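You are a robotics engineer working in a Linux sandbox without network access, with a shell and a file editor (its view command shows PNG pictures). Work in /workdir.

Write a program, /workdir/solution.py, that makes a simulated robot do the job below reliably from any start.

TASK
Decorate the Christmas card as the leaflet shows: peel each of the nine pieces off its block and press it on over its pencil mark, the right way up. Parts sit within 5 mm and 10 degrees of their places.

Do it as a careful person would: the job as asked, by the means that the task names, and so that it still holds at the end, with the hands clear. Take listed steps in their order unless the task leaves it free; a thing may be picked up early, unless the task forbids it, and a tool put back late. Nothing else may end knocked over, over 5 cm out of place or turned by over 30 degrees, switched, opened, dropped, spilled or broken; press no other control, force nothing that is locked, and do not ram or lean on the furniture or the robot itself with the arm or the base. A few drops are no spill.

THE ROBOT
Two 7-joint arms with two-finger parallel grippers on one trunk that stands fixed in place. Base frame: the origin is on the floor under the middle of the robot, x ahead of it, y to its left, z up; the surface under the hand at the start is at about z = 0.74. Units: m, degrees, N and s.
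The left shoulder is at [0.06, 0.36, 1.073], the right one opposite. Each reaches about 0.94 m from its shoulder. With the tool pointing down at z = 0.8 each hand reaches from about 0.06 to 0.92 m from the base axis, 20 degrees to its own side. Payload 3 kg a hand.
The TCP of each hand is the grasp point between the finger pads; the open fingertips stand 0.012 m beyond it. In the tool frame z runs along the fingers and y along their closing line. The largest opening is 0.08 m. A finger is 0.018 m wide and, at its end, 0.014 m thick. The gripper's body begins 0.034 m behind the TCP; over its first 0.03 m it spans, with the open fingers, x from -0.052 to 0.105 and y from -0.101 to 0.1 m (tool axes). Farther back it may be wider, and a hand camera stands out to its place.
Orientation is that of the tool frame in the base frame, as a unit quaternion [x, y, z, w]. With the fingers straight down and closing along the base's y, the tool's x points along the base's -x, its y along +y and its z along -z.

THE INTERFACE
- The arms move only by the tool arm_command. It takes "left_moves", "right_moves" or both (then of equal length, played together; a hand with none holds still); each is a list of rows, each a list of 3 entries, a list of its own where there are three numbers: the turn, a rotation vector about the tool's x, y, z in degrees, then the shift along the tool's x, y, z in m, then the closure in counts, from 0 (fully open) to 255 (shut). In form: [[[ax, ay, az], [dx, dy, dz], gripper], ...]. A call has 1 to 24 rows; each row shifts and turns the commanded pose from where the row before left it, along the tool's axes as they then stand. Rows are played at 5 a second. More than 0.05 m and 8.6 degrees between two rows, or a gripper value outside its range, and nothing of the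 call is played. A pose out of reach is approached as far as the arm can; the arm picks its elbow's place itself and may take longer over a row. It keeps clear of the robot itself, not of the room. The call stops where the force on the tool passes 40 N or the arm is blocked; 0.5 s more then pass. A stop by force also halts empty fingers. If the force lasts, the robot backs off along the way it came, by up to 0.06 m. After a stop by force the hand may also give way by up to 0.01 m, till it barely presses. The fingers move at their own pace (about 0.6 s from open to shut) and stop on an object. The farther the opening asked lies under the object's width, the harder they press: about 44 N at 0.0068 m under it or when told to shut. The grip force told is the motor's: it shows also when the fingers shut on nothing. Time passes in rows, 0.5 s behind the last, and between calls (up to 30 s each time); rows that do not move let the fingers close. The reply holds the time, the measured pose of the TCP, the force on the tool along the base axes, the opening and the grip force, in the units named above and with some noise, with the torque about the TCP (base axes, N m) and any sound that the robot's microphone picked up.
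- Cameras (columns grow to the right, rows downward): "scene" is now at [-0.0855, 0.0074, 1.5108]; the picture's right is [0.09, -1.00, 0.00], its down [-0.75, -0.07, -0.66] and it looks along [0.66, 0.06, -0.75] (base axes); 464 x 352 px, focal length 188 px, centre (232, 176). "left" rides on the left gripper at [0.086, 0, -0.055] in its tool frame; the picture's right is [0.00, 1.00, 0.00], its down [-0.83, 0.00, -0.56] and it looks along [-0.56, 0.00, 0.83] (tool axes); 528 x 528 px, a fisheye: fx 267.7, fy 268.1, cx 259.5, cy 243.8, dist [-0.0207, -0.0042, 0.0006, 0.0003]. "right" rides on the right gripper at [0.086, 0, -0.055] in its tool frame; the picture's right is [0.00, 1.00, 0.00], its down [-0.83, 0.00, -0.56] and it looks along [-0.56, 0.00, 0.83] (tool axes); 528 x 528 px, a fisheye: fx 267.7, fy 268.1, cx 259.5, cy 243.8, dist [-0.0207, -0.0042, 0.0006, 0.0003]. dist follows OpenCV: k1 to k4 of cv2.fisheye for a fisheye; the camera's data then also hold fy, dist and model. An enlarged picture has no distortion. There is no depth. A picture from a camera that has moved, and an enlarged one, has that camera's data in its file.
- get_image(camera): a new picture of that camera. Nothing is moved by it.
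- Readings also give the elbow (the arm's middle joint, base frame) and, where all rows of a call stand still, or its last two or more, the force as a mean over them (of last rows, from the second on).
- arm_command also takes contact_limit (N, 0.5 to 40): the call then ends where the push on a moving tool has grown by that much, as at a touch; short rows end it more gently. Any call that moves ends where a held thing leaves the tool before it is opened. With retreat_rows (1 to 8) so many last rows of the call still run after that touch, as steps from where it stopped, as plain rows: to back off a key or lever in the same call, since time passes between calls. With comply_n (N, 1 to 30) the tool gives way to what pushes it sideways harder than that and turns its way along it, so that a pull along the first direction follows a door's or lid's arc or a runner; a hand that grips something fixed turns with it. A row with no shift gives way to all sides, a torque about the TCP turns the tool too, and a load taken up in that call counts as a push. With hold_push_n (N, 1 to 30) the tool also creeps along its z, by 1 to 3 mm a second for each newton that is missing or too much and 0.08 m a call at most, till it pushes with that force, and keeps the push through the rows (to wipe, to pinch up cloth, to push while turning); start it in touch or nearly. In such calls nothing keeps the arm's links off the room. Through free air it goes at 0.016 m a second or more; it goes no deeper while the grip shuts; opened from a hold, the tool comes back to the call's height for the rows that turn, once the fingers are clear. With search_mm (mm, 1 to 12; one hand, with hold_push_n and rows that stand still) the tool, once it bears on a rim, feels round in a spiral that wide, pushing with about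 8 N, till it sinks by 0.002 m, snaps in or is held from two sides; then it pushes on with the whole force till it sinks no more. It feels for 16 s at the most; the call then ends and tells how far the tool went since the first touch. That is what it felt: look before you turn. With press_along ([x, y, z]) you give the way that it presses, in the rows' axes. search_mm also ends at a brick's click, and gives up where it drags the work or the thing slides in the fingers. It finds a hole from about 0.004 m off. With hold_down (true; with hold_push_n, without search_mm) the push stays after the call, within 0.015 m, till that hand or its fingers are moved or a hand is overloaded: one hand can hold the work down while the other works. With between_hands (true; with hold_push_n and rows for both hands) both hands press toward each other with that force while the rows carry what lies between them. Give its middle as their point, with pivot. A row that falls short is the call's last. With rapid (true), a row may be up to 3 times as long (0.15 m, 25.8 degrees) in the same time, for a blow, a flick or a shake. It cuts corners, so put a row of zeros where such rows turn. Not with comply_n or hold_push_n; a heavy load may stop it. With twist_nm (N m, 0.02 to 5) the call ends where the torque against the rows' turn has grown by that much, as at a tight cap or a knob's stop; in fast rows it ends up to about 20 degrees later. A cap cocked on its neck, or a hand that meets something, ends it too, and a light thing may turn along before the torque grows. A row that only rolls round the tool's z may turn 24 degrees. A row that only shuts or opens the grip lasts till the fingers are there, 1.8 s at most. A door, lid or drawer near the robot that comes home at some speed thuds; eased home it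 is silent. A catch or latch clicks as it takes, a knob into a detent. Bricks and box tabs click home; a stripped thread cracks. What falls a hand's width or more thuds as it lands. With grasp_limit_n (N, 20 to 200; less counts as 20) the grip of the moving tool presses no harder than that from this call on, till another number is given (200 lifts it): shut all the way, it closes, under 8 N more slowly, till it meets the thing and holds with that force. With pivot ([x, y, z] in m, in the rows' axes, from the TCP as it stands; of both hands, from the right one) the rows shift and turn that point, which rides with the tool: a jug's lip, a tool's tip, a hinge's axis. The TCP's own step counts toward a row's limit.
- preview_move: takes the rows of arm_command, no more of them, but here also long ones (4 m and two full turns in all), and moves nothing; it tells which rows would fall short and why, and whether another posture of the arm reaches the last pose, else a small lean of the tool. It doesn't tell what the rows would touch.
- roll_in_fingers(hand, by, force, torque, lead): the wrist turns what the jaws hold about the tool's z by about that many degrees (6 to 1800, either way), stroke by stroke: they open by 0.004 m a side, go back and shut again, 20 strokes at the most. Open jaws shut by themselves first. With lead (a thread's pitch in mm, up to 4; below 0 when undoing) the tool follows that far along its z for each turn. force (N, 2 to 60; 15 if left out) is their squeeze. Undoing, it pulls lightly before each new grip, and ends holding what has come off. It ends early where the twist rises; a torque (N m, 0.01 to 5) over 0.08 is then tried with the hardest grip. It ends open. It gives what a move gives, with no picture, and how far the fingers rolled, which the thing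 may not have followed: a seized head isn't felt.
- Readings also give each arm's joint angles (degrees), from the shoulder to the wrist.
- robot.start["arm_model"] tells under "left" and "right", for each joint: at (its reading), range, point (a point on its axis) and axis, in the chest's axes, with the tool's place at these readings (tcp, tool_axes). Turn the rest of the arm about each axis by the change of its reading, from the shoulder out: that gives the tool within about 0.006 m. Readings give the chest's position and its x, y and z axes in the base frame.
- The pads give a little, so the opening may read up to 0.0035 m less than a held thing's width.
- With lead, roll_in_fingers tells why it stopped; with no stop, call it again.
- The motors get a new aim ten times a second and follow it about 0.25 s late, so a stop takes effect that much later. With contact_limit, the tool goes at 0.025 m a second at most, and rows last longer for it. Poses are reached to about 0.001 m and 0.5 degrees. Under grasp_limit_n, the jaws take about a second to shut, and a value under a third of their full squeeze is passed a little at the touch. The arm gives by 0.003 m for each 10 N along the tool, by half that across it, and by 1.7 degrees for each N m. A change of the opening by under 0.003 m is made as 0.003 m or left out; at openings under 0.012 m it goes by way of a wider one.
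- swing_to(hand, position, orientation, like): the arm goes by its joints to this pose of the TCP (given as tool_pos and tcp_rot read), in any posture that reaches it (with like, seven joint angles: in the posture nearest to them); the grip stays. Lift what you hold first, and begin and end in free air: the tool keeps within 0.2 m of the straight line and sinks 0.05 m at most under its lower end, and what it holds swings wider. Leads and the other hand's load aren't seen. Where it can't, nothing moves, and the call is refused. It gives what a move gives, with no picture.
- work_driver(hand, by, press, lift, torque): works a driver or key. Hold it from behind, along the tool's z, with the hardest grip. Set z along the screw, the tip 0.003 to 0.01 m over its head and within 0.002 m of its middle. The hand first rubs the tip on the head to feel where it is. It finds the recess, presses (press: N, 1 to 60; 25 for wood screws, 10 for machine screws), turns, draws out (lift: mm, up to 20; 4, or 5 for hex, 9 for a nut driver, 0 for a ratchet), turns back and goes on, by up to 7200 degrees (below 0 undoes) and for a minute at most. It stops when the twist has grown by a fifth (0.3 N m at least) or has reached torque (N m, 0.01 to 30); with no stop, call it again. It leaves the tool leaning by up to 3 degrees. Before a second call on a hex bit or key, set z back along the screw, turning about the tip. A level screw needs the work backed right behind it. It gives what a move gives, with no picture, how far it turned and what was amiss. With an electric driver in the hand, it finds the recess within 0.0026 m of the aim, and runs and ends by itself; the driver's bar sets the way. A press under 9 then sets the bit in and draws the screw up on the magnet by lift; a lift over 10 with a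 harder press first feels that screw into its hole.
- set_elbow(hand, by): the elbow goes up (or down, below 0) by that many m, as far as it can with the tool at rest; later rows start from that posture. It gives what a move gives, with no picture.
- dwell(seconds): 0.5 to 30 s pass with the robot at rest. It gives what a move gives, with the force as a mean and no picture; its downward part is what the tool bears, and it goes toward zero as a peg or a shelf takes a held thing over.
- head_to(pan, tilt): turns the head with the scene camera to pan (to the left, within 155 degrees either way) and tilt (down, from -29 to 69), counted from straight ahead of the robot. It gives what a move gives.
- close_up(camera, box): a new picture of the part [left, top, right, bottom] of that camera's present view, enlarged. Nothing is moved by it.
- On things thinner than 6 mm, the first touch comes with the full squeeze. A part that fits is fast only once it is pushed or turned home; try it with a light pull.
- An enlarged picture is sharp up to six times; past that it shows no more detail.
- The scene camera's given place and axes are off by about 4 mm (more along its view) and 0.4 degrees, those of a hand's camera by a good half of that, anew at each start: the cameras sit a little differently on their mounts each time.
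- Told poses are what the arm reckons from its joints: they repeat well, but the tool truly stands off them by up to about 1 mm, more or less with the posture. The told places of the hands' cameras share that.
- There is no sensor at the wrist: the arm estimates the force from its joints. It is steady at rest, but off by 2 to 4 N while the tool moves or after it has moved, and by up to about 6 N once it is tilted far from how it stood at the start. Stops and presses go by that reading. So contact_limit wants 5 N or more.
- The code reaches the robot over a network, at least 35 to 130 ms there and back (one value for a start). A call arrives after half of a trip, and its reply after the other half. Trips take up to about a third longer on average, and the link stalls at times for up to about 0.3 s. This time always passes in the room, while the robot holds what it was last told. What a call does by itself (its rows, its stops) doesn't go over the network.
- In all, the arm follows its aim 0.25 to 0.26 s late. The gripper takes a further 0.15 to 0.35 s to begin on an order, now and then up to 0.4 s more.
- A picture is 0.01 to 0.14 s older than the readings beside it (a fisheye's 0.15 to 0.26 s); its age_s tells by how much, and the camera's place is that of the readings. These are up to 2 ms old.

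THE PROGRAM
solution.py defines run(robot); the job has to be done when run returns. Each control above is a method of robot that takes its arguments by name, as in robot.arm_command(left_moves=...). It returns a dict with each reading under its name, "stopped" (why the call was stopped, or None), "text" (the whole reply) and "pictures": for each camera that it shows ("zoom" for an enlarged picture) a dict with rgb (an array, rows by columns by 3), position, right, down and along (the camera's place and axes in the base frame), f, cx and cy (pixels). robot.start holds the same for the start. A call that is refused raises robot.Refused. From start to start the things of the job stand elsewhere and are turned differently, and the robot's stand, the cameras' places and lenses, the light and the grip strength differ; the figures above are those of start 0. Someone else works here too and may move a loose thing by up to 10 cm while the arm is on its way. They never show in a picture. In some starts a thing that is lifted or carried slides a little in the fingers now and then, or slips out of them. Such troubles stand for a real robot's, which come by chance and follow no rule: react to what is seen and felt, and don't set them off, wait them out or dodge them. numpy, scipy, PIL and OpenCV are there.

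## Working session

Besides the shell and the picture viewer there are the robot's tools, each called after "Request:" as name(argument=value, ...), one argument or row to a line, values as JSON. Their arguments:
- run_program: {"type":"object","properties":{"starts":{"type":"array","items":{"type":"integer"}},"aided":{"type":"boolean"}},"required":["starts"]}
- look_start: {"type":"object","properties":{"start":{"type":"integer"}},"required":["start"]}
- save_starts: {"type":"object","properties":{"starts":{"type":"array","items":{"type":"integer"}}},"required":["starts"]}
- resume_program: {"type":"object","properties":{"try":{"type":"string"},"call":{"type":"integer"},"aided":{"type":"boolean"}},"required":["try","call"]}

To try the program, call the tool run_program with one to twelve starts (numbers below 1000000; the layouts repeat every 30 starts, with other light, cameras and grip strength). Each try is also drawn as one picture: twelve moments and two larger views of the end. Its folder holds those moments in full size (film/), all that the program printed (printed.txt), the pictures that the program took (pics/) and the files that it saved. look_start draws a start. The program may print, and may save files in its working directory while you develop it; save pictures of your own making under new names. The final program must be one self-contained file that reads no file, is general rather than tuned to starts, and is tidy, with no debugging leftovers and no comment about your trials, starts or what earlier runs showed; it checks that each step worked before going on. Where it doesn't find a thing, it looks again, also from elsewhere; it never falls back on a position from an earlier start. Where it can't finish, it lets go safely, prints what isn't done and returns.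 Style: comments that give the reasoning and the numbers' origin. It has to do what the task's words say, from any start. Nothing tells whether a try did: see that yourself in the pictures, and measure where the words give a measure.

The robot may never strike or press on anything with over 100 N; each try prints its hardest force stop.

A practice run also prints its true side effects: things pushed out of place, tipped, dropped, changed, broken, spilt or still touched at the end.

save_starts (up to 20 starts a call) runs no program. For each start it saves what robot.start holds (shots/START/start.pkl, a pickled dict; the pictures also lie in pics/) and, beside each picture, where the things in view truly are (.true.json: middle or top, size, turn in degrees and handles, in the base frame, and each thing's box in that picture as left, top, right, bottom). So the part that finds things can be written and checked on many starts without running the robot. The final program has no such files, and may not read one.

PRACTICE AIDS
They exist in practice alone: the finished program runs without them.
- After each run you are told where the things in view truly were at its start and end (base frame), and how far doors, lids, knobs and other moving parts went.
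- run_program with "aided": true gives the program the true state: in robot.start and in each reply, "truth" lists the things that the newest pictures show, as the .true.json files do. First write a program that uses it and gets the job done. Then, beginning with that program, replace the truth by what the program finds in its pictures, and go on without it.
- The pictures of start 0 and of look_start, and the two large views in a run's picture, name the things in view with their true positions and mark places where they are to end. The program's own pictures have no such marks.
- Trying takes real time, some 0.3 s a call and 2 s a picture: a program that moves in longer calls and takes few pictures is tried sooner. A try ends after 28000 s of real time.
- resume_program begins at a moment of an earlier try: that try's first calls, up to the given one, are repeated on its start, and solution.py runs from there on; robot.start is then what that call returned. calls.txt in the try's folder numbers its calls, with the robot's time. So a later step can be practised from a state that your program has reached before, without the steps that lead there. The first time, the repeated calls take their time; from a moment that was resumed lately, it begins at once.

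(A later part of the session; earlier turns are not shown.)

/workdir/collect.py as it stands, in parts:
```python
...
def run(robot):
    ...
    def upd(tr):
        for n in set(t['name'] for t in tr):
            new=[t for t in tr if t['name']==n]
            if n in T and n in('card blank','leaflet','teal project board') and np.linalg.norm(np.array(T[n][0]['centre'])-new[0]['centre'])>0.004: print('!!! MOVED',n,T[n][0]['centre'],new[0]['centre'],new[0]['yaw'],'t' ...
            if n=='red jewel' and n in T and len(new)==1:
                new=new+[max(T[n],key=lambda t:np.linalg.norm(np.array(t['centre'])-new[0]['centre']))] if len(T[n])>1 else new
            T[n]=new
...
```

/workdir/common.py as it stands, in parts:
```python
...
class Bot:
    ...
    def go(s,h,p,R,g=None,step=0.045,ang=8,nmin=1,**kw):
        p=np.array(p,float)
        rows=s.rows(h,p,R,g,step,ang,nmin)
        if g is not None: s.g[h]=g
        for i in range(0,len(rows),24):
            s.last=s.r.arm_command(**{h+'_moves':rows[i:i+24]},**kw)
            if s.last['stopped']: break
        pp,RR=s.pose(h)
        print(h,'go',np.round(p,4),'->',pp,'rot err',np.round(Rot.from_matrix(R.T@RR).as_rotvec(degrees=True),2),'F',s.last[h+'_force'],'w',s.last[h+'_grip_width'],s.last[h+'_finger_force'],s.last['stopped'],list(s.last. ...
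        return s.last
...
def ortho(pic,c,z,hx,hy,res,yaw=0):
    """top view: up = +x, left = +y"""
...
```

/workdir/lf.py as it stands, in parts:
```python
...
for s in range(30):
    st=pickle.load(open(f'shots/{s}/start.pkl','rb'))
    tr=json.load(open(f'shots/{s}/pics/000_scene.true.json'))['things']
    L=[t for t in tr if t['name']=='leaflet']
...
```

```bash
cd /workdir; for s in 1 2; do echo START $s; cut -c1-230 runs/024_start$s/printed.txt | sed 's/ \[\]$//' | awk 'NR<=75'; done
```

```text
START 1
cal0     t=3.6 right [0.6458 0.0593 0.8754] err [-0.2 -0.7 -0.6] F [-1.1, 0.1, 2.2] w 0.0799 0.1 
cal0     t=3.6 left [0.5299 0.3901 0.9308] err [-0.1  0.1  0.8] F [0.4, -0.7, -0.1] w 0.0799 0.0 
cal1     t=5.5 right [0.6105 0.0588 0.8202] err [ 0.5 -1.2  0.2] F [-1.3, 1.0, 0.7] w 0.0799 0.1 
card     t=8.5 right [0.6102 0.0597 0.773 ] err [ 0.2 -0.3  8. ] F [0.1, 1.3, 2.0] w 0.0299 0.0 
cal2     t=10.5 right [0.6098 0.0947 0.8757] err [-0.2 -1.3 -0.3] F [0.4, 2.1, 1.5] w 0.0799 0.1 
board    t=23.6 right [ 0.708  -0.1558  0.762 ] err [ 0.  -0.8  7. ] F [0.6, -0.1, 2.4] w 0.0116 0.0 
   board-card -11.0
board    t=28.8 right [ 0.4805 -0.0662  0.7621] err [ 0.5 -1.2  7.1] F [-2.1, 2.0, 1.1] w 0.0116 0.1 
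   board-card -10.9
cal0     t=31.9 left [0.6458 0.0605 0.8759] err [-0.2  0.5 -0.1] F [0.4, 0.5, 0.4] w 0.0799 0.0 
cal0     t=31.9 right [ 0.5295 -0.2713  0.93  ] err [-0.5 -1.3  0. ] F [-0.7, 0.7, 2.4] w 0.0116 0.1 
cal1     t=33.9 left [0.6099 0.0601 0.8205] err [-0.1  0.1  0.5] F [1.6, 0.1, 0.0] w 0.0799 0.1 
card     t=37.2 left [0.6102 0.0599 0.7733] err [ 0.2 -0.1  8.3] F [1.1, -0.9, -0.1] w 0.0299 0.0 
cal2     t=39.2 left [0.6108 0.0246 0.8764] err [0.8 0.6 0.4] F [2.3, -0.2, 0.3] w 0.0799 0.0 
board    t=51.5 left [0.7083 0.2756 0.7624] err [0.3 0.6 7.4] F [1.8, -0.5, 0.8] w 0.0116 0.1 
   board-card -10.9
board    t=56.6 left [0.4807 0.185  0.7624] err [0.7 0.  7.4] F [1.6, 1.0, 0.9] w 0.0116 0.0 
   board-card -10.9
above    t=60.6 left [0.6355 0.2753 0.7911] err [ 0.5  0.3 -0.2] F [2.0, -0.3, 0.5] w 0.0405 0.0 
above    t=60.6 right [ 0.5294 -0.2711  0.9299] err [-0.6 -1.1 -0.1] F [-0.3, 0.6, 2.3] w 0.0116 0.1 
== fir twig [0.64, 0.275, 0.761] -90.0
grip     t=63.5 left [0.6351 0.275  0.772 ] err [ 0.1  0.  -0.6] F [1.4, 0.1, 0.6] w 0.0265 17.1 
hover    t=66.2 left [0.6353 0.1004 0.7821] err [ 0.3  0.4 -0.5] F [1.5, 0.2, 0.0] w 0.0265 16.9 
    [0.64, 0.1, 0.771] -90.0 0 [0.769, 0.773]
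press    t=68.2 left [0.636  0.1003 0.7737] err [1.  0.3 4.1] F [-2.3, 1.9, 9.0] w 0.0265 17.4 
top      t=72.4 left [0.6359 0.1    0.7765] err [0.9 0.  4.7] F [-2.0, 0.7, 9.0] w 0.0 9.5 
after    t=73.7 left [0.635  0.1001 0.8382] err [ 0.   0.1 -0.1] F [1.4, 0.1, 0.5] w 0.0799 0.1 
    RESULT fir twig [0. 0. 3.] -90.0 0 [0.761, 0.764] [0.61 0.06 0.76]
above    t=76.8 right [ 0.514  -0.1264  0.7909] err [-1.  -1.4 -0.1] F [-0.7, 0.5, 1.2] w 0.0384 0.0 
above    t=76.8 left [0.5301 0.3904 0.9299] err [ 0.1  0.4 -0.1] F [1.0, 0.5, -0.9] w 0.0799 0.0 
== holly garland [0.515, -0.125, 0.761] -90.0
grip     t=79.7 right [ 0.5141 -0.1256  0.7726] err [-0.9 -0.6  0.3] F [0.3, 0.7, 1.3] w 0.0228 16.9 
hover    t=82.5 right [0.5406 0.059  0.7826] err [-1.4 -1.   0.3] F [-0.2, 1.5, 2.4] w 0.0228 16.1 
    [0.541, 0.06, 0.771] -90.0 0 [0.769, 0.773]
press    t=84.5 right [0.5406 0.0591 0.7739] err [-1.4 -0.9  4.6] F [-3.2, -0.7, 11.3] w 0.0228 16.5 
top      t=88.2 right [0.5406 0.059  0.7762] err [-1.4 -1.   4.7] F [-3.2, -1.2, 9.7] w 0.0 9.9 
after    t=89.5 right [0.5404 0.0585 0.8383] err [-1.6 -1.5  0.3] F [-1.8, 0.9, 0.8] w 0.0799 0.0 
    RESULT holly garland [-1.  0.  3.] -90.0 0 [0.761, 0.765] [0.61 0.06 0.76]
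above    t=92.7 left [0.6709 0.2052 0.7907] err [ 0.9  0.2 -0.6] F [0.7, 1.5, 0.1] w 0.0677 0.2 
above    t=92.7 right [ 0.5302 -0.2714  0.9311] err [ 0.2 -1.4  1.1] F [-1.3, 1.3, 2.3] w 0.0799 0.0 
== large pine cone [0.67, 0.205, 0.761] -110.0
grip     t=95.5 left [0.6706 0.2055 0.7723] err [ 0.6  0.5 -0.3] F [1.5, -0.3, 1.0] w 0.0524 17.2 
hover    t=99.0 left [0.6184 0.0564 0.782 ] err [ 0.4  0.4 -0.6] F [2.1, 0.3, -1.0] w 0.052 21.5 
    [0.619, 0.056, 0.771] -98.0 0 [0.769, 0.772]
press    t=100.9 left [0.6184 0.0563 0.7739] err [0.4 0.3 4.3] F [-3.0, 3.2, 11.7] w 0.052 21.7 
top      t=106.0 left [0.6193 0.0563 0.7765] err [1.3 0.3 4.7] F [-1.2, 1.9, 11.0] w 0.0003 0.1 
after    t=107.7 left [0.6188 0.056  0.8385] err [0.8 0.  0.2] F [0.5, 0.9, 0.7] w 0.0799 0.1 
    RESULT large pine cone [ 0. -1.  3.] -98.0 0 [0.761, 0.765] [0.61 0.06 0.76]
above    t=110.4 left [0.5804 0.2056 0.7913] err [0.4 0.6 0. ] F [0.7, 0.4, 0.7] w 0.0449 0.0 
== small pine cone [0.58, 0.205, 0.761] -65.0
grip     t=113.3 left [0.5809 0.2052 0.772 ] err [ 0.9  0.2 -0.6] F [1.5, 0.8, 0.6] w 0.0296 17.2 
hover    t=115.9 left [0.6721 0.0579 0.7827] err [ 1.1 -0.1  0.1] F [1.3, 0.1, -0.6] w 0.0292 16.8 
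    [0.671, 0.058, 0.772] -90.0 0 [0.77, 0.773]
press    t=117.8 left [0.6719 0.0583 0.7735] err [0.9 0.3 3.9] F [-2.2, 1.2, 7.9] w 0.0296 17.8 
top      t=121.8 left [0.6722 0.0584 0.7765] err [1.2 0.4 4.7] F [-2.4, 2.3, 10.3] w 0.0 33.7 
after    t=123.5 left [0.6715 0.0588 0.8385] err [0.5 0.8 0.2] F [0.9, -0.6, 1.1] w 0.0796 0.0 
    RESULT small pine cone [0. 0. 3.] -90.0 0 [0.761, 0.765] [0.61 0.06 0.76]
above    t=126.2 right [ 0.5788 -0.1258  0.7913] err [-1.2 -0.8  0.3] F [-1.0, 2.9, 2.9] w 0.0758 0.1 
above    t=126.2 left [0.5296 0.3907 0.9304] err [-0.4  0.7  0.4] F [2.0, -0.3, 0.3] w 0.0796 0.1 
== greeting strip [0.58, -0.125, 0.761] -84.0
grip     t=129.3 right [ 0.5796 -0.1255  0.7732] err [-0.4 -0.5  0.9] F [0.2, 3.1, 2.4] w 0.0612 16.7 
hover    t=131.9 right [0.5716 0.0358 0.7834] err [-1.4 -0.2  1.1] F [-0.8, 1.0, 3.2] w 0.0612 16.7 
    [0.572, 0.036, 0.771] -90.0 0 [0.769, 0.772]
press    t=133.9 right [0.572  0.0357 0.7741] err [-1.  -0.3  4.8] F [-3.4, -0.6, 9.6] w 0.0612 17.1 
top      t=140.0 right [0.5719 0.0356 0.7763] err [-1.1 -0.4  4.8] F [-5.3, -1.0, 8.2] w 0.0 33.9 
after    t=141.2 right [0.5712 0.0346 0.8391] err [-1.8 -1.4  1.1] F [-0.4, 1.4, 1.9] w 0.0799 0.1 
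    RESULT greeting strip [-0.  0.  3.] -90.0 0 [0.761, 0.764] [0.61 0.06 0.76]
above    t=144.4 left [0.5131 0.2399 0.7913] err [0.1 0.4 0. ] F [1.3, -0.3, -0.5] w 0.0527 0.1 
above    t=144.4 right [ 0.5302 -0.2717  0.9317] err [ 0.2 -1.7  1.7] F [-3.0, 0.7, 3.6] w 0.0799 0.0 
== wired ribbon bow [0.51, 0.24, 0.764] -100.0
grip     t=147.3 left [0.5132 0.24   0.777 ] err [0.2 0.5 0.4] F [1.4, -0.2, -0.3] w 0.0391 17.1 
hover    t=149.9 left [0.5757 0.0958 0.7872] err [ 0.7 -0.2  0.6] F [1.5, 0.3, 1.0] w 0.0391 17.6 
    [0.573, 0.096, 0.775] -90.0 0 [0.77, 0.78]
press    t=151.9 left [0.5759 0.0965 0.778 ] err [0.9 0.5 4.4] F [-2.9, 1.6, 9.0] w 0.0391 17.1 
top      t=156.8 left [0.5754 0.0966 0.783 ] err [0.4 0.6 4.7] F [-2.1, 1.4, 9.1] w 0.0 4.8 
START 2
cal0     t=4.1 right [0.4961 0.01   0.8755] err [ 0.1  0.  -0.5] F [-3.3, 0.7, -0.8] w 0.08 0.0 
cal0     t=4.1 left [0.38   0.3398 0.9303] err [ 0.  -0.2  0.3] F [-0.2, 0.9, -1.3] w 0.08 0.0 
cal1     t=6.0 right [0.4603 0.0098 0.8197] err [ 0.3 -0.2 -0.3] F [-1.6, 0.4, 0.0] w 0.08 0.1 
card     t=9.1 right [0.4598 0.0096 0.7732] err [-0.2 -0.4  8.2] F [-1.9, -1.0, 0.2] w 0.0301 0.1 
cal2     t=11.1 right [0.4603 0.0456 0.8762] err [ 0.3 -0.4  0.2] F [-2.2, -0.3, -1.4] w 0.0797 0.0 
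board    t=25.4 right [ 0.5577 -0.2058  0.7622] err [-0.3 -0.8  7.2] F [-2.7, -0.3, 0.0] w 0.0115 0.0 
   board-card -11.0
board    t=30.5 right [ 0.33   -0.115   0.7622] err [0.  0.  7.2] F [-2.5, 0.3, 0.7] w 0.0115 0.0 
   board-card -11.0
cal0     t=33.7 left [0.4955 0.0098 0.8758] err [-0.5 -0.2 -0.2] F [0.7, 1.3, -1.9] w 0.08 0.2 
cal0     t=33.7 right [ 0.3788 -0.3206  0.9304] err [-1.2 -0.6  0.4] F [-1.5, 1.5, 0.1] w 0.0115 0.0 
cal1     t=35.5 left [0.4604 0.0106 0.8192] err [ 0.4  0.6 -0.8] F [1.4, 0.2, -0.8] w 0.08 0.0 
card     t=38.7 left [0.4596 0.0108 0.7727] err [-0.4  0.8  7.7] F [0.8, 0.6, 0.8] w 0.0301 0.1 
cal2     t=40.7 left [ 0.4598 -0.0252  0.8766] err [-0.2  0.8  0.6] F [0.5, 0.6, -0.9] w 0.0797 0.0 
board    t=51.8 left [0.5577 0.2257 0.7619] err [-0.3  0.7  6.9] F [-0.8, 1.3, 0.0] w 0.0121 0.1 
   board-card -10.8
board    t=56.9 left [0.3296 0.135  0.7621] err [-0.4  0.   7.1] F [0.2, 0.9, 0.4] w 0.0121 0.2 
   board-card -10.6
above    t=60.8 left [0.4843 0.2253 0.7901] err [-0.7  0.3 -0.6] F [0.1, 1.3, -0.5] w 0.04 0.1 
above    t=60.8 right [ 0.3789 -0.3206  0.9297] err [-1.1 -0.6 -0.3] F [-1.0, 0.3, 1.5] w 0.0115 0.1 
== fir twig [0.49, 0.225, 0.761] -90.0
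grip     t=63.6 left [0.4845 0.2253 0.7718] err [-0.5  0.3 -0.2] F [0.7, 0.9, -0.2] w 0.0267 17.9 
hover    t=66.3 left [0.4847 0.0508 0.7817] err [-0.3  0.8 -0.3] F [-0.1, -0.3, -1.1] w 0.0267 17.9 
    [0.49, 0.051, 0.771] -90.0 0 [0.769, 0.773]
press    t=68.2 left [0.4847 0.0508 0.773 ] err [-0.3  0.8  4. ] F [-2.3, 2.9, 10.9] w 0.0267 18.0 
top      t=72.5 left [0.4848 0.0505 0.776 ] err [-0.2  0.5  4.8] F [-3.3, 3.2, 12.6] w 0.0 12.9 
after    t=74.1 left [0.4842 0.0506 0.8374] err [-0.8  0.6 -0.3] F [0.3, 0.8, -0.5] w 0.0797 0.0 
    RESULT fir twig [-0.  0.  3.] -90.0 0 [0.761, 0.764] [0.46 0.01 0.76]
above    t=77.2 right [ 0.3644 -0.176   0.7912] err [-0.6 -1.   0. ] F [-1.8, 1.0, -1.0] w 0.0375 0.2 
above    t=77.2 left [0.3789 0.3401 0.9297] err [-1.1  0.1 -0.3] F [1.5, 0.8, -1.2] w 0.0797 0.0 
== holly garland [0.365, -0.175, 0.761] -90.0
grip     t=79.8 right [ 0.3643 -0.1757  0.7724] err [-0.7 -0.7 -0.1] F [-4.4, 0.2, 0.1] w 0.0229 18.0 
hover    t=82.5 right [0.3918 0.0091 0.7833] err [-0.2 -0.9  0.8] F [-1.6, 1.6, 0.3] w 0.0229 18.0 
    [0.392, 0.01, 0.771] -90.0 0 [0.77, 0.773]
press    t=84.3 right [0.3921 0.0088 0.7738] err [ 0.1 -1.2  4.3] F [-5.1, -1.9, 9.9] w 0.0229 17.8 
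top      t=88.6 right [0.3919 0.0086 0.7765] err [-0.1 -1.4  4.8] F [-4.1, -0.8, 11.4] w 0.0 0.0 
after    t=90.3 right [0.3915 0.0086 0.8386] err [-0.5 -1.4  0.4] F [-2.2, -0.3, -0.7] w 0.0794 0.0 
    RESULT holly garland [ 0. -1.  3.] -90.0 0 [0.761, 0.765] [0.46 0.01 0.76]
above    t=94.1 left [0.5195 0.1559 0.7911] err [-0.5  0.9  0.4] F [0.0, 0.5, -0.3] w 0.0698 0.1 
above    t=94.1 right [ 0.3795 -0.3205  0.9297] err [-0.5 -0.5 -0.3] F [-2.5, 1.2, -0.5] w 0.0794 0.1 
== large pine cone [0.52, 0.155, 0.761] -110.0
grip     t=97.1 left [0.5199 0.1562 0.7721] err [-0.1  1.2  0.1] F [0.6, 0.9, -1.1] w 0.0524 18.3 
hover    t=99.6 left [0.468  0.0062 0.7826] err [0.  0.2 0.6] F [0.6, 0.5, -1.5] w 0.0524 17.6 
    [0.468, 0.005, 0.771] -90.0 0 [0.769, 0.773]
press    t=101.5 left [0.4683 0.0065 0.7734] err [0.3 0.5 4.4] F [-2.4, 3.6, 8.9] w 0.0524 18.5 
top      t=106.6 left [0.4682 0.0065 0.776 ] err [0.2 0.5 4.8] F [-2.2, 2.9, 8.6] w 0.0 0.1 
after    t=107.7 left [0.4674 0.0066 0.8386] err [-0.6  0.6  0.9] F [-0.4, 0.1, -0.8] w 0.0797 0.0 
    RESULT large pine cone [ 0. -1.  3.] -90.0 0 [0.761, 0.765] [0.46 0.01 0.76]
above    t=110.4 left [0.4297 0.1561 0.7907] err [-0.3  1.1 -0. ] F [0.2, 0.4, -0.4] w 0.0446 0.0 
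== small pine cone [0.43, 0.155, 0.761] -65.0
grip     t=113.2 left [0.4296 0.1557 0.7727] err [-0.4  0.7  0.7] F [0.4, 0.5, -0.5] w 0.0264 18.2 
hover    t=115.8 left [0.521  0.0088 0.7826] err [0.  0.8 0.6] F [-0.4, 1.1, -0.9] w 0.0264 18.3 
    [0.517, 0.012, 0.774] -116.0 10 [0.769, 0.78]
press    t=117.7 left [0.521  0.0088 0.7726] err [0.  0.8 3.6] F [-3.4, 2.0, 6.7] w 0.0264 18.3 
top      t=122.0 left [0.5214 0.0089 0.7757] err [0.4 0.9 4.5] F [-3.6, 3.5, 8.7] w 0.0 18.7 
after    t=123.6 left [0.5206 0.0089 0.8385] err [-0.4  0.9  0.8] F [0.0, 1.1, -0.2] w 0.08 0.1 
    RESULT small pine cone [-5.  3.  3.] -117.0 0 [0.761, 0.764] [0.46 0.01 0.76]
above    t=127.0 right [ 0.4299 -0.1762  0.7907] err [-0.1 -1.2 -0.5] F [-2.1, -0.4, -0.4] w 0.0756 0.1 
above    t=127.0 left [0.3808 0.3409 0.9317] err [0.8 0.9 1.7] F [0.7, 0.6, -0.8] w 0.08 0.0 
== greeting strip [0.43, -0.175, 0.761] -84.0
grip     t=129.9 right [ 0.4301 -0.176   0.772 ] err [ 0.1 -1.  -0.5] F [-2.6, 1.3, 1.3] w 0.0611 18.0 
hover    t=132.4 right [ 0.4237 -0.0164  0.7824] err [ 0.7 -1.4 -0.1] F [-1.7, 0.4, 0.1] w 0.0611 17.4 
    [0.423, -0.017, 0.771] -90.0 0 [0.769, 0.773]
press    t=134.3 right [ 0.4237 -0.016   0.7736] err [ 0.7 -1.   4.1] F [-4.2, -2.2, 10.4] w 0.0611 17.1 
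top      t=140.2 right [ 0.4232 -0.016   0.7765] err [ 0.2 -1.   4.8] F [-4.4, -1.8, 7.5] w 0.0 20.7 
after    t=141.5 right [ 0.4228 -0.0162  0.8387] err [-0.2 -1.2  0.5] F [-2.8, 1.2, -1.2] w 0.08 0.1 
    RESULT greeting strip [ 1. -1.  3.] -90.0 0 [0.761, 0.765] [0.46  0.009 0.76 ]
above    t=145.3 left [0.3619 0.19   0.7924] err [-0.1  1.5  1.7] F [0.5, 0.3, -1.4] w 0.0549 0.1 
above    t=145.3 right [ 0.38   -0.3217  0.9291] err [ 0.  -0.7 -0.9] F [-3.3, -0.6, -0.9] w 0.08 0.1 
== wired ribbon bow [0.359, 0.189, 0.764] -100.0
grip     t=148.2 left [0.3617 0.1896 0.7771] err [-0.3  1.1  1.1] F [0.2, 2.1, -0.3] w 0.0391 17.4 
hover    t=150.9 left [0.4246 0.0465 0.7869] err [-0.4  1.5  0.9] F [0.2, 0.4, 0.2] w 0.0391 17.2 
    [0.422, 0.046, 0.774] -90.0 0 [0.769, 0.779]
press    t=152.8 left [0.4251 0.0462 0.7785] err [0.1 1.2 5.5] F [-3.3, 2.9, 10.0] w 0.0391 17.6 
top      t=157.2 left [0.4253 0.0461 0.7821] err [0.3 1.1 4.4] F [-3.3, 1.9, 7.4] w 0.0003 0.0 
```

View /workdir/runs/024_start2/film.png

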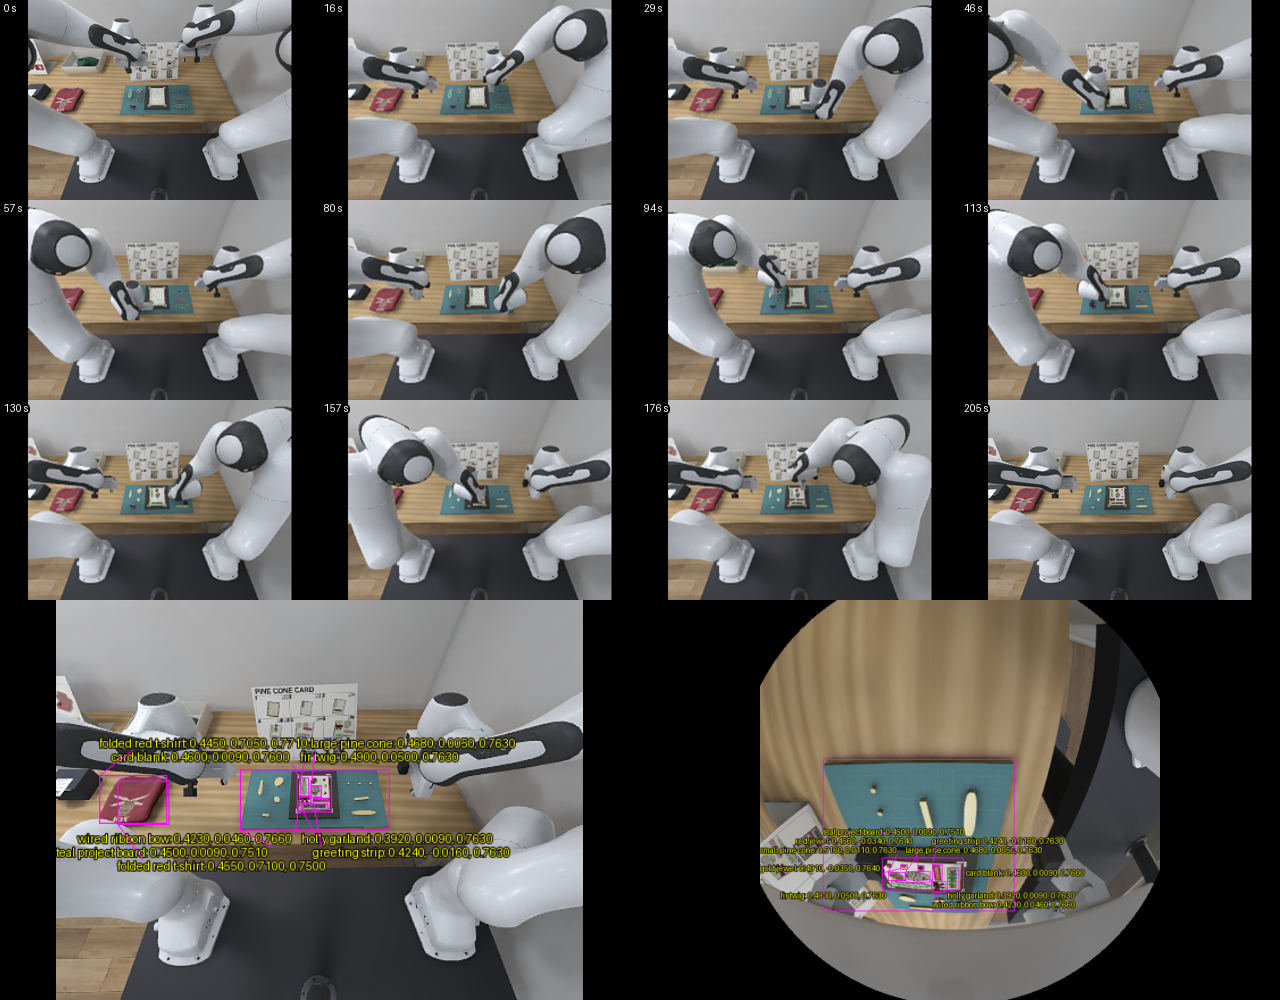

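```bash
cd /workdir; python3 - <<'E'
import pickle,numpy as np
for s in (2,):
    L=pickle.load(open(f'runs/024_start{s}/log.pkl','rb'))
    for e in L:
        l=e['last']; print(e['tag'][:14].ljust(14),e['hand'][0],'R',np.round(l['right_tool_pos'],2),np.round(l['right_elbow'],2),np.round(l['right_joint angles']).astype(int),'| L',np.round(l['left_tool_pos'],2),np.round(l['left_elbow'],2),np.round(l['left_joint angles']).astype(int))
for s in (1,2,6,7):
    L=pickle.load(open(f'runs/024_start{s}/log.pkl','rb'))
    print(s,min(e['last']['right_elbow'][1] for e in L),max(e['last']['left_elbow'][1] for e in L))
st=pickle.load(open('shots/2/start.pkl','rb')); print(st['arm_model'])
E
tail -3 runs/024_start2/printed.txt
```

```text
cal0           r R [0.5  0.01 0.88] [ 0.22 -0.26  1.34] [ 25  21  16 122  -9  38  47] | L [0.38 0.34 0.93] [-0.    0.38  1.39] [  8 -26  -6 169  -4  37   7]
cal1           r R [0.46 0.01 0.82] [ 0.25 -0.26  1.32] [ 20  26  21 128 -19  29  11] | L [0.38 0.34 0.93] [-0.    0.38  1.39] [  9 -26  -6 169  -4  37   7]
cal2           r R [0.46 0.05 0.88] [ 0.24 -0.28  1.33] [ 12  24  33 122 -21  39 -31] | L [0.38 0.34 0.93] [-0.    0.38  1.39] [  9 -26  -6 169  -4  37   7]
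side           r R [ 0.46 -0.08  0.96] [ 0.12 -0.31  1.39] [ -3  -1  38 138   2  42 -57] | L [0.38 0.34 0.93] [-0.    0.38  1.39] [  9 -26  -6 169  -4  37   7]
learn holly ga r R [ 0.36 -0.09  0.84] [ 0.17 -0.31  1.38] [  2   8  36 154 -13  20 -39] | L [0.38 0.34 0.93] [-0.    0.38  1.39] [  9 -26  -6 169  -4  37   7]
learn greeting r R [ 0.43 -0.09  0.84] [ 0.21 -0.31  1.36] [  1  14  32 145 -18  24 -41] | L [0.38 0.34 0.93] [-0.    0.38  1.39] [  8 -26  -6 169  -4  37   7]
learn red jewe r R [ 0.51 -0.09  0.84] [ 0.24 -0.32  1.34] [  1  22  28 132 -21  30 -44] | L [0.38 0.34 0.93] [-0.    0.38  1.39] [  8 -26  -6 169  -4  37   7]
learn red jewe r R [ 0.5  -0.13  0.84] [ 0.23 -0.33  1.35] [ -4  19  28 137 -20  28 -49] | L [0.38 0.34 0.93] [-0.    0.38  1.39] [  9 -26  -6 169  -4  37   7]
learn gold jew r R [ 0.5  -0.05  0.84] [ 0.25 -0.3   1.33] [  6  25  28 128 -22  32 -40] | L [0.38 0.34 0.93] [-0.    0.38  1.39] [  8 -26  -6 169  -4  37   7]
cal0           l R [ 0.38 -0.32  0.93] [-0.   -0.37  1.39] [  8 -26  -1 169  -1  37   7] | L [0.5  0.01 0.88] [0.21 0.26 1.34] [ 27  19  11 125  -6  36  43]
cal1           l R [ 0.38 -0.32  0.93] [-0.   -0.37  1.39] [  8 -26  -1 169  -1  37   8] | L [0.46 0.01 0.82] [0.24 0.26 1.33] [ 22  24  17 130 -15  28   7]
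cal2           l R [ 0.38 -0.32  0.93] [-0.   -0.37  1.39] [  8 -26  -1 169  -1  37   8] | L [ 0.46 -0.03  0.88] [0.22 0.28 1.34] [ 14  21  30 126 -17  37 -34]
side           l R [ 0.38 -0.32  0.93] [-0.   -0.37  1.39] [  8 -26  -1 169  -1  37   8] | L [0.46 0.1  0.96] [0.11 0.32 1.39] [  2  -3  31 141   3  42 -59]
learn fir twig l R [ 0.38 -0.32  0.93] [-0.   -0.37  1.39] [  8 -26  -1 169  -1  37   8] | L [0.49 0.14 0.84] [0.22 0.32 1.36] [  1  16  24 140 -15  26 -52]
learn large pi l R [ 0.38 -0.32  0.93] [-0.   -0.37  1.39] [  8 -26  -1 169  -1  37   8] | L [0.52 0.07 0.84] [0.25 0.3  1.33] [  8  24  23 128 -18  32 -45]
learn small pi l R [ 0.38 -0.32  0.93] [-0.   -0.37  1.39] [  8 -26  -1 169  -1  37   8] | L [0.43 0.07 0.84] [0.2  0.3  1.36] [ 10  15  26 143 -16  24 -40]
learn wired ri l R [ 0.38 -0.32  0.93] [-0.   -0.37  1.39] [  8 -26  -1 169  -1  37   8] | L [0.36 0.11 0.84] [0.15 0.3  1.38] [  7   5  31 157  -9  18 -43]
0 above        l R [ 0.38 -0.32  0.93] [ 0.   -0.42  1.39] [ 23 -27 -20 169 -14  38 -74] | L [0.48 0.23 0.79] [0.23 0.32 1.35] [ 11  18   6 146  -6  15  22]
0 hover        l R [ 0.38 -0.32  0.93] [ 0.   -0.41  1.39] [ 23 -27 -19 169 -14  38 -73] | L [0.48 0.05 0.78] [0.25 0.25 1.31] [ 29  28   6 131  -8  22  42]
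0 after        l R [ 0.38 -0.32  0.93] [ 0.   -0.41  1.39] [ 23 -27 -19 169 -14  38 -73] | L [0.48 0.05 0.84] [0.22 0.26 1.34] [ 28  20   8 132  -6  29  40]
1 above        r R [ 0.36 -0.18  0.79] [ 0.17 -0.28  1.37] [ 39  10  -5 162   9   7 -65] | L [0.38 0.34 0.93] [-0.01  0.38  1.39] [ 10 -27  -7 169  -5  37 -84]
1 hover        r R [0.39 0.01 0.78] [ 0.19 -0.2   1.33] [ 54  24  -5 137   7  19 -47] | L [0.38 0.34 0.93] [-0.    0.38  1.39] [ 10 -26  -7 169  -5  37 -83]
1 after        r R [0.39 0.01 0.84] [ 0.16 -0.23  1.36] [ 55  16  -6 138   4  26 -44] | L [0.38 0.34 0.93] [-0.    0.38  1.39] [ 10 -26  -7 169  -5  37 -83]
2 above        l R [ 0.38 -0.32  0.93] [ 0.   -0.42  1.39] [ 25 -27 -22 169 -16  38  18] | L [0.52 0.16 0.79] [0.25 0.28 1.33] [ 22  24   1 136  -2  21 -85]
2 hover        l R [ 0.38 -0.32  0.93] [ 0.   -0.42  1.39] [ 25 -27 -22 169 -16  38  18] | L [0.47 0.01 0.78] [0.23 0.21 1.31] [ 40  29   0 128   0  23 -49]
2 after        l R [ 0.38 -0.32  0.93] [ 0.   -0.42  1.39] [ 25 -27 -22 169 -16  38  18] | L [0.47 0.01 0.84] [0.2  0.23 1.34] [ 42  21  -1 129   0  30 -49]
3 above        l R [ 0.38 -0.32  0.93] [ 0.   -0.42  1.39] [ 25 -27 -22 169 -16  38  18] | L [0.43 0.16 0.79] [0.19 0.26 1.35] [ 43  17 -12 150  14  14   4]
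3 hover        l R [ 0.38 -0.32  0.93] [ 0.   -0.42  1.39] [ 25 -27 -22 169 -16  38  18] | L [0.52 0.01 0.78] [0.24 0.2  1.29] [ 44  33  -7 119   8  28  -8]
3 after        l R [ 0.38 -0.32  0.93] [ 0.   -0.42  1.39] [ 25 -27 -22 169 -16  38  18] | L [0.52 0.01 0.84] [0.21 0.21 1.32] [ 47  26  -9 121   8  34  -8]
4 above        r R [ 0.43 -0.18  0.79] [ 0.2  -0.27  1.36] [ 39  16 -10 152  12  12  12] | L [0.38 0.34 0.93] [-0.    0.43  1.39] [ 24 -28 -25 168 -18  39  16]
4 hover        r R [ 0.42 -0.02  0.78] [ 0.19 -0.2   1.32] [ 56  26 -10 135  13  20  34] | L [0.38 0.34 0.93] [-0.    0.43  1.39] [ 24 -28 -25 168 -18  39  16]
4 after        r R [ 0.42 -0.02  0.84] [ 0.17 -0.23  1.35] [ 58  17 -13 137   8  26  38] | L [0.38 0.34 0.93] [-0.    0.43  1.39] [ 24 -28 -25 168 -18  39  16]
5 above        l R [ 0.38 -0.32  0.93] [ 0.01 -0.45  1.38] [ 35 -29 -34 168 -25  40 -65] | L [0.36 0.19 0.79] [0.17 0.28 1.37] [ 44  10 -10 164  14   7  10]
5 hover        l R [ 0.38 -0.32  0.93] [ 0.01 -0.45  1.38] [ 35 -29 -34 168 -25  40 -65] | L [0.42 0.05 0.79] [0.19 0.21 1.33] [ 56  23 -12 139  15  19  30]
5 after        l R [ 0.38 -0.32  0.93] [ 0.01 -0.45  1.38] [ 35 -29 -34 168 -25  40 -65] | L [0.42 0.05 0.84] [0.16 0.24 1.36] [ 58  15 -16 141  10  26  33]
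6 above        r R [ 0.51 -0.22  0.79] [ 0.22 -0.25  1.34] [ 46  23 -24 142  28  19 -93] | L [0.38 0.34 0.93] [0.   0.45 1.38] [ 31 -30 -33 168 -24  40  21]
6 hover        r R [ 0.52 -0.03  0.78] [ 0.21 -0.17  1.29] [ 59  34 -22 122  26  28 -73] | L [0.38 0.34 0.93] [0.   0.45 1.38] [ 31 -30 -33 168 -24  40  21]
6 after        r R [ 0.52 -0.03  0.84] [ 0.19 -0.19  1.32] [ 61  27 -25 123  20  34 -69] | L [0.38 0.34 0.93] [0.   0.45 1.38] [ 31 -30 -33 168 -24  40  21]
7 above        r R [ 0.5  -0.13  0.79] [ 0.21 -0.21  1.32] [ 54  26 -23 135  27  23 -82] | L [0.38 0.34 0.93] [0.   0.45 1.38] [ 31 -30 -33 168 -24  40  21]
7 hover        r R [ 0.49 -0.04  0.78] [ 0.2  -0.17  1.3 ] [ 62  31 -22 127  27  26 -72] | L [0.38 0.34 0.93] [0.   0.45 1.38] [ 31 -30 -33 168 -24  40  21]
7 after        r R [ 0.49 -0.04  0.84] [ 0.17 -0.2   1.33] [ 66  24 -28 129  22  31 -68] | L [0.38 0.34 0.93] [-0.    0.45  1.38] [ 31 -30 -33 168 -24  40  21]
8 above        r R [ 0.5  -0.18  0.79] [ 0.21 -0.22  1.33] [ 52  25 -25 138  29  22 -88] | L [0.38 0.34 0.93] [-0.    0.45  1.38] [ 31 -30 -33 168 -24  40  21]
8 hover        r R [ 0.46 -0.03  0.78] [ 0.18 -0.17  1.31] [ 65  29 -22 132  27  23 -70] | L [0.38 0.34 0.93] [-0.    0.45  1.38] [ 31 -30 -33 168 -24  40  21]
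8 after        r R [ 0.46 -0.04  0.84] [ 0.16 -0.21  1.34] [ 70  20 -29 134  20  29 -65] | L [0.38 0.34 0.93] [-0.    0.45  1.38] [ 31 -30 -33 168 -24  40  21]
final          r R [0.46 0.04 0.88] [ 0.15 -0.19  1.34] [ 75  23 -29 123  18  38 -56] | L [0.38 0.34 0.93] [-0.    0.45  1.38] [ 31 -30 -33 168 -24  40  21]
1 -0.344 0.3662
2 -0.4521 0.448
6 -0.371 0.34
7 -0.4242 0.3758
{'left': {'at': [19.0, -3.33, 4.87, 135.2, 0.38, 48.19, 23.64], 'range': [[-164.0, 164.0], [-99.0, 99.0], [-164.0, 164.0], [6.0, 174.0], [-164.0, 164.0], [-33.0, 179.0], [-209.0, 119.0]], 'point': [[0.06, 0.36, 0.0], [0.06, 0.36, 0.0], [0.0427, 0.366, 0.3155], [0.118, 0.3326, 0.3202], [0.4302, 0.1956, 0.1253], [0.4302, 0.1956, 0.1253], [0.5107, 0.1604, 0.0182]], 'axis': [[0.0, 0.0, -1.0], [0.3255, 0.9455, 0.0], [0.0549, -0.0189, -0.9983], [0.4046, 0.9145, 0.0049], [-0.6822, 0.2982, 0.6676], [0.4005, 0.9163, 0.0], [0.0012, -0.0005, 1.0]], 'slides': [False, False, False, False, False, False, False], 'tcp': [0.5106, 0.1604, -0.0818], 'tool_axes': [[-1.0, -0.0006, 0.0012], [-0.0006, 1.0, 0.0005], [-0.0012, 0.0005, -1.0]]}, 'right': {'at': [11.14, -4.19, 5.04, 129.5, 0.46, 54.69, 15.86], 'range': [[-164.0, 164.0], [-99.0, 99.0], [-164.0, 164.0], [6.0, 174.0], [-164.0, 164.0], [-33.0, 179.0], [-209.0, 119.0]], 'point': [[0.06, -0.36, 0.0], [0.06, -0.36, 0.0], [0.0373, -0.3645, 0.3152], [0.1163, -0.3415, 0.3212], [0.4634, -0.2419, 0.1665], [0.4634, -0.2419, 0.1665], [0.5479, -0.2178, 0.0594]], 'axis': [[0.0, 0.0, 1.0], [-0.1933, 0.9811, 0.0], [-0.0717, -0.0141, 0.9973], [-0.2785, 0.9604, -0.0064], [0.7847, 0.2237, -0.5782], [-0.274, 0.9617, 0.0002], [-0.0003, 0.0001, -1.0]], 'slides': [False, False, False, False, False, False, False], 'tcp': [0.5479, -0.2178, -0.0406], 'tool_axes': [[-1.0, -0.0007, 0.0003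], [-0.0007, 1.0, 0.0001], [-0.0003, 0.0001, -1.0]]}}
after    t=201.3 right [ 0.4559 -0.0359  0.8382] err [-0.1 -1.9 -0. ] F [-1.3, 0.7, -0.4] w 0.08 0.2  []
    RESULT red jewel [-0.  0.  4.] -90.0 0 [0.761, 0.767] [0.46  0.009 0.76 ]
end      t=205.3 right [ 0.3822 -0.301   0.9249] err [ 2.2 20.  -5.1] F [-2.1, 1.7, -0.1] w 0.08 0.0 stopped in row 10 (right hand): the arm was blocked; the commanded pose is now the measured one ['the right forearm leant on something, up to 62 N', 'hardest press of base, trunk or arm so far: 33 N', 'stops so far: 1']
```

```bash
cd /workdir; ls runs/024_start2/film; python3 - <<'E'
import cv2,numpy as np
ims=[cv2.imread(f'shots/{s}/pics/000_scene.png') for s in range(30)]
ims=[cv2.resize(i,(348,264),interpolation=cv2.INTER_AREA) for i in ims]
for k,i in enumerate(ims): cv2.putText(i,str(k),(5,20),0,0.7,(0,255,255),2)
cv2.imwrite('v/a.png',np.vstack([np.hstack(ims[i:i+5]) for i in range(0,30,5)]))
E
```

```text
00_0s.png
01_16s.png
02_29s.png
03_46s.png
04_57s.png
05_80s.png
06_94s.png
07_113s.png
08_130s.png
09_157s.png
10_176s.png
11_205s.png
```

View /workdir/v/a.png

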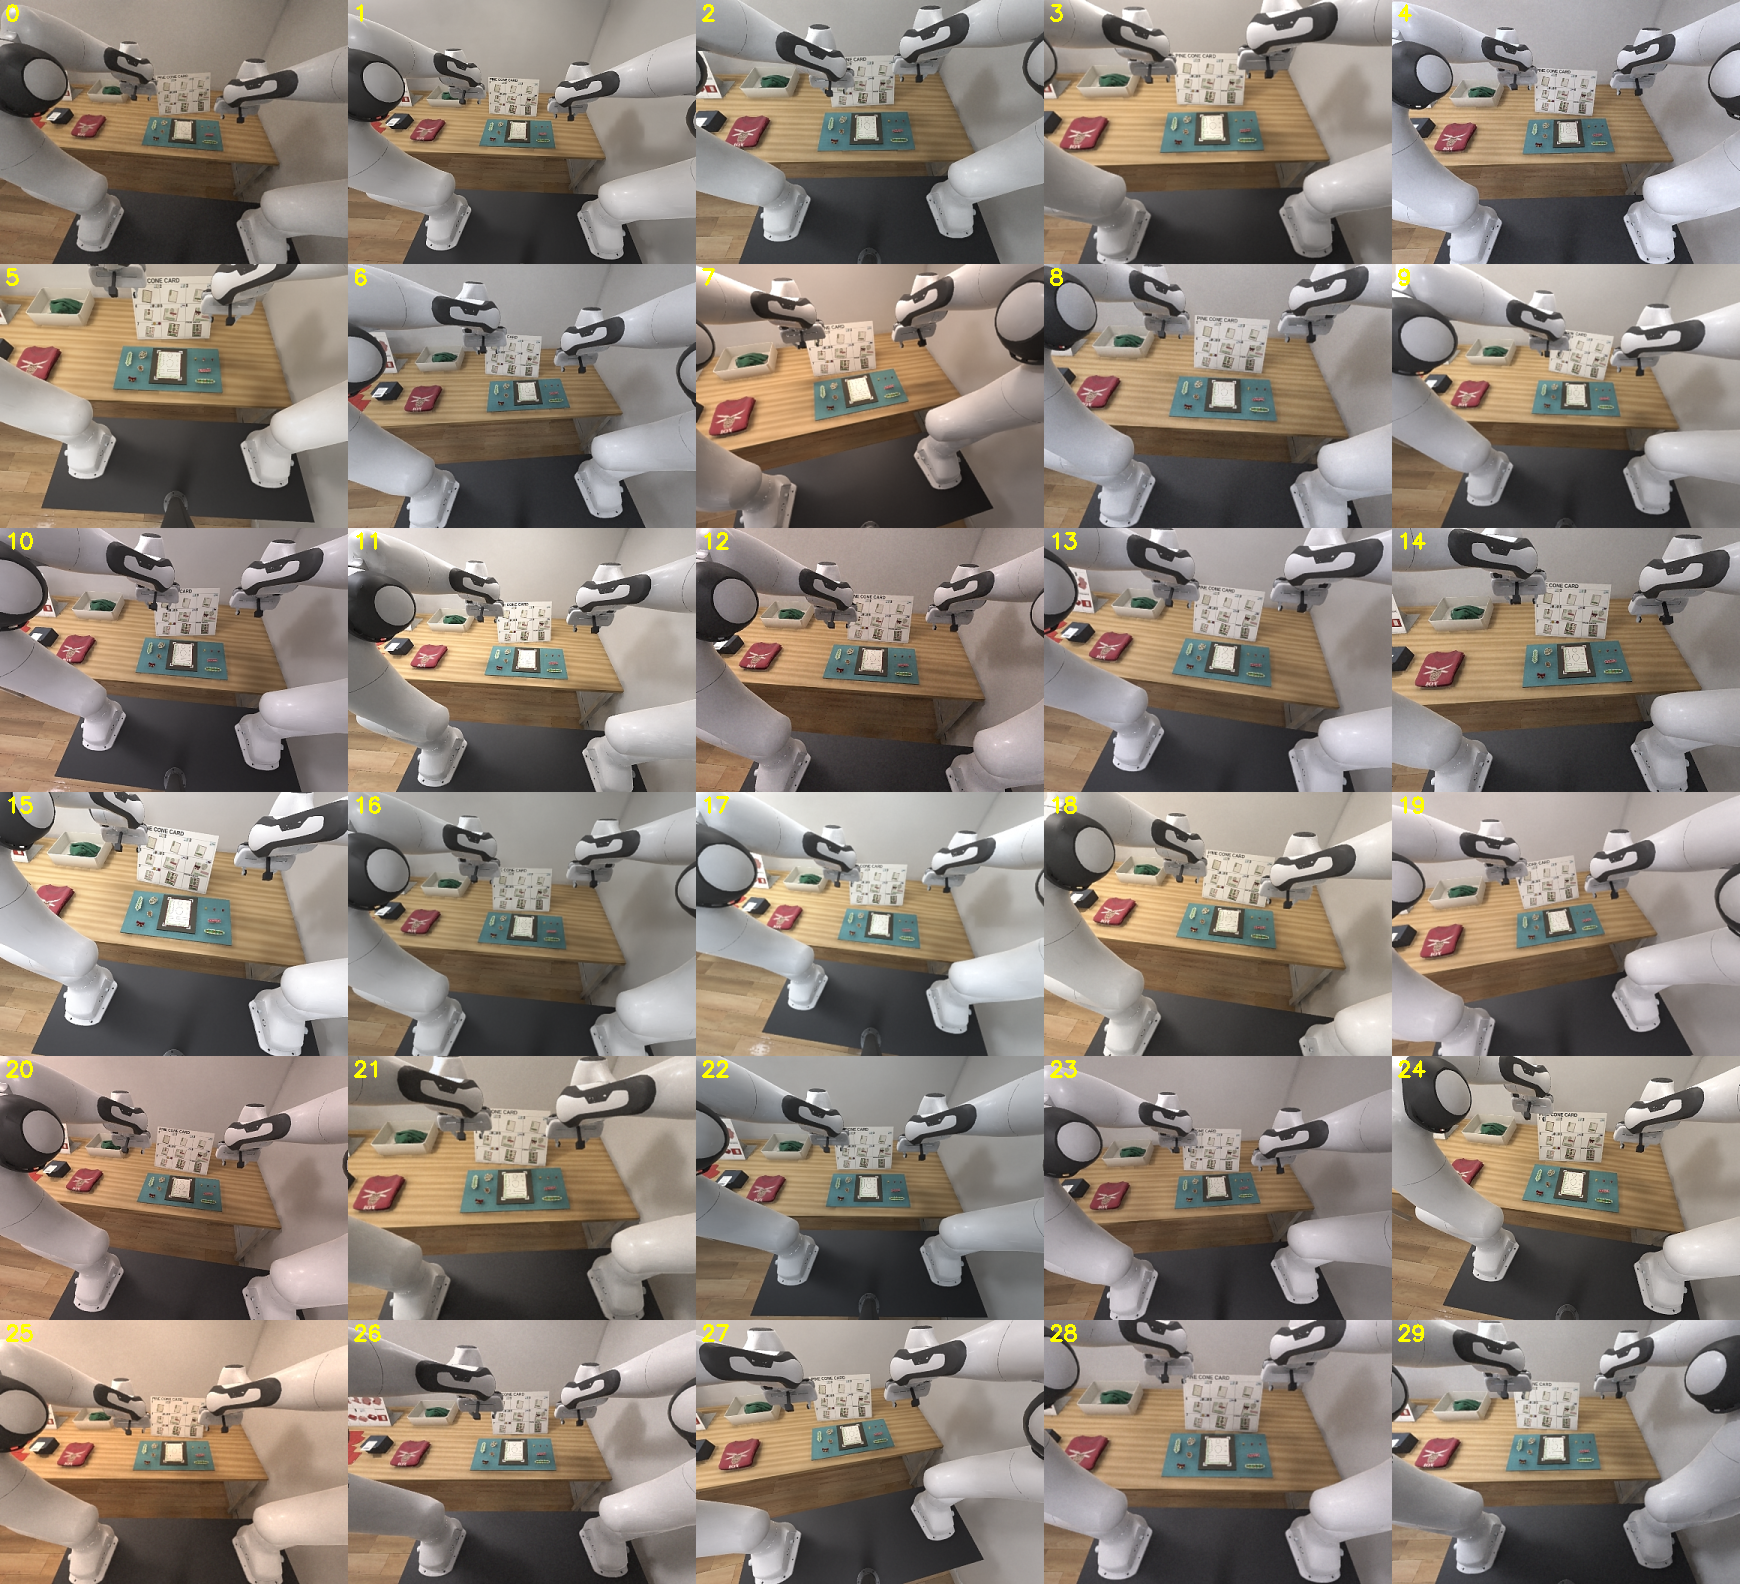

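```bash
cd /workdir; python3 - <<'E'
import pickle,json,numpy as np,cv2
from common import *
ims=[]
for s in (1,2,7):
    st=pickle.load(open(f'shots/{s}/start.pkl','rb'))
    tr=json.load(open(f'shots/{s}/pics/000_scene.true.json'))['things']
    c=np.array([t for t in tr if t['name']=='card blank'][0]['centre'])
    row=[]
    for cam in ('scene','right'):
        im=ortho(st['pictures'][cam],c+[0,-0.3,0],0.74,0.5,0.6,0.002).copy()
        for y in np.arange(0.2,-0.9,-0.1):
            u=int((0.3-y)/0.002); cv2.line(im,(u,0),(u,15),(255,255,0)); cv2.putText(im,f'{y:.1f}',(u-12,30),0,0.4,(255,255,0))
        row.append(im)
    ims.append(np.hstack(row))
cv2.imwrite('v/a.png',np.vstack(ims)[...,::-1])
E
```

```text
(no output)
```

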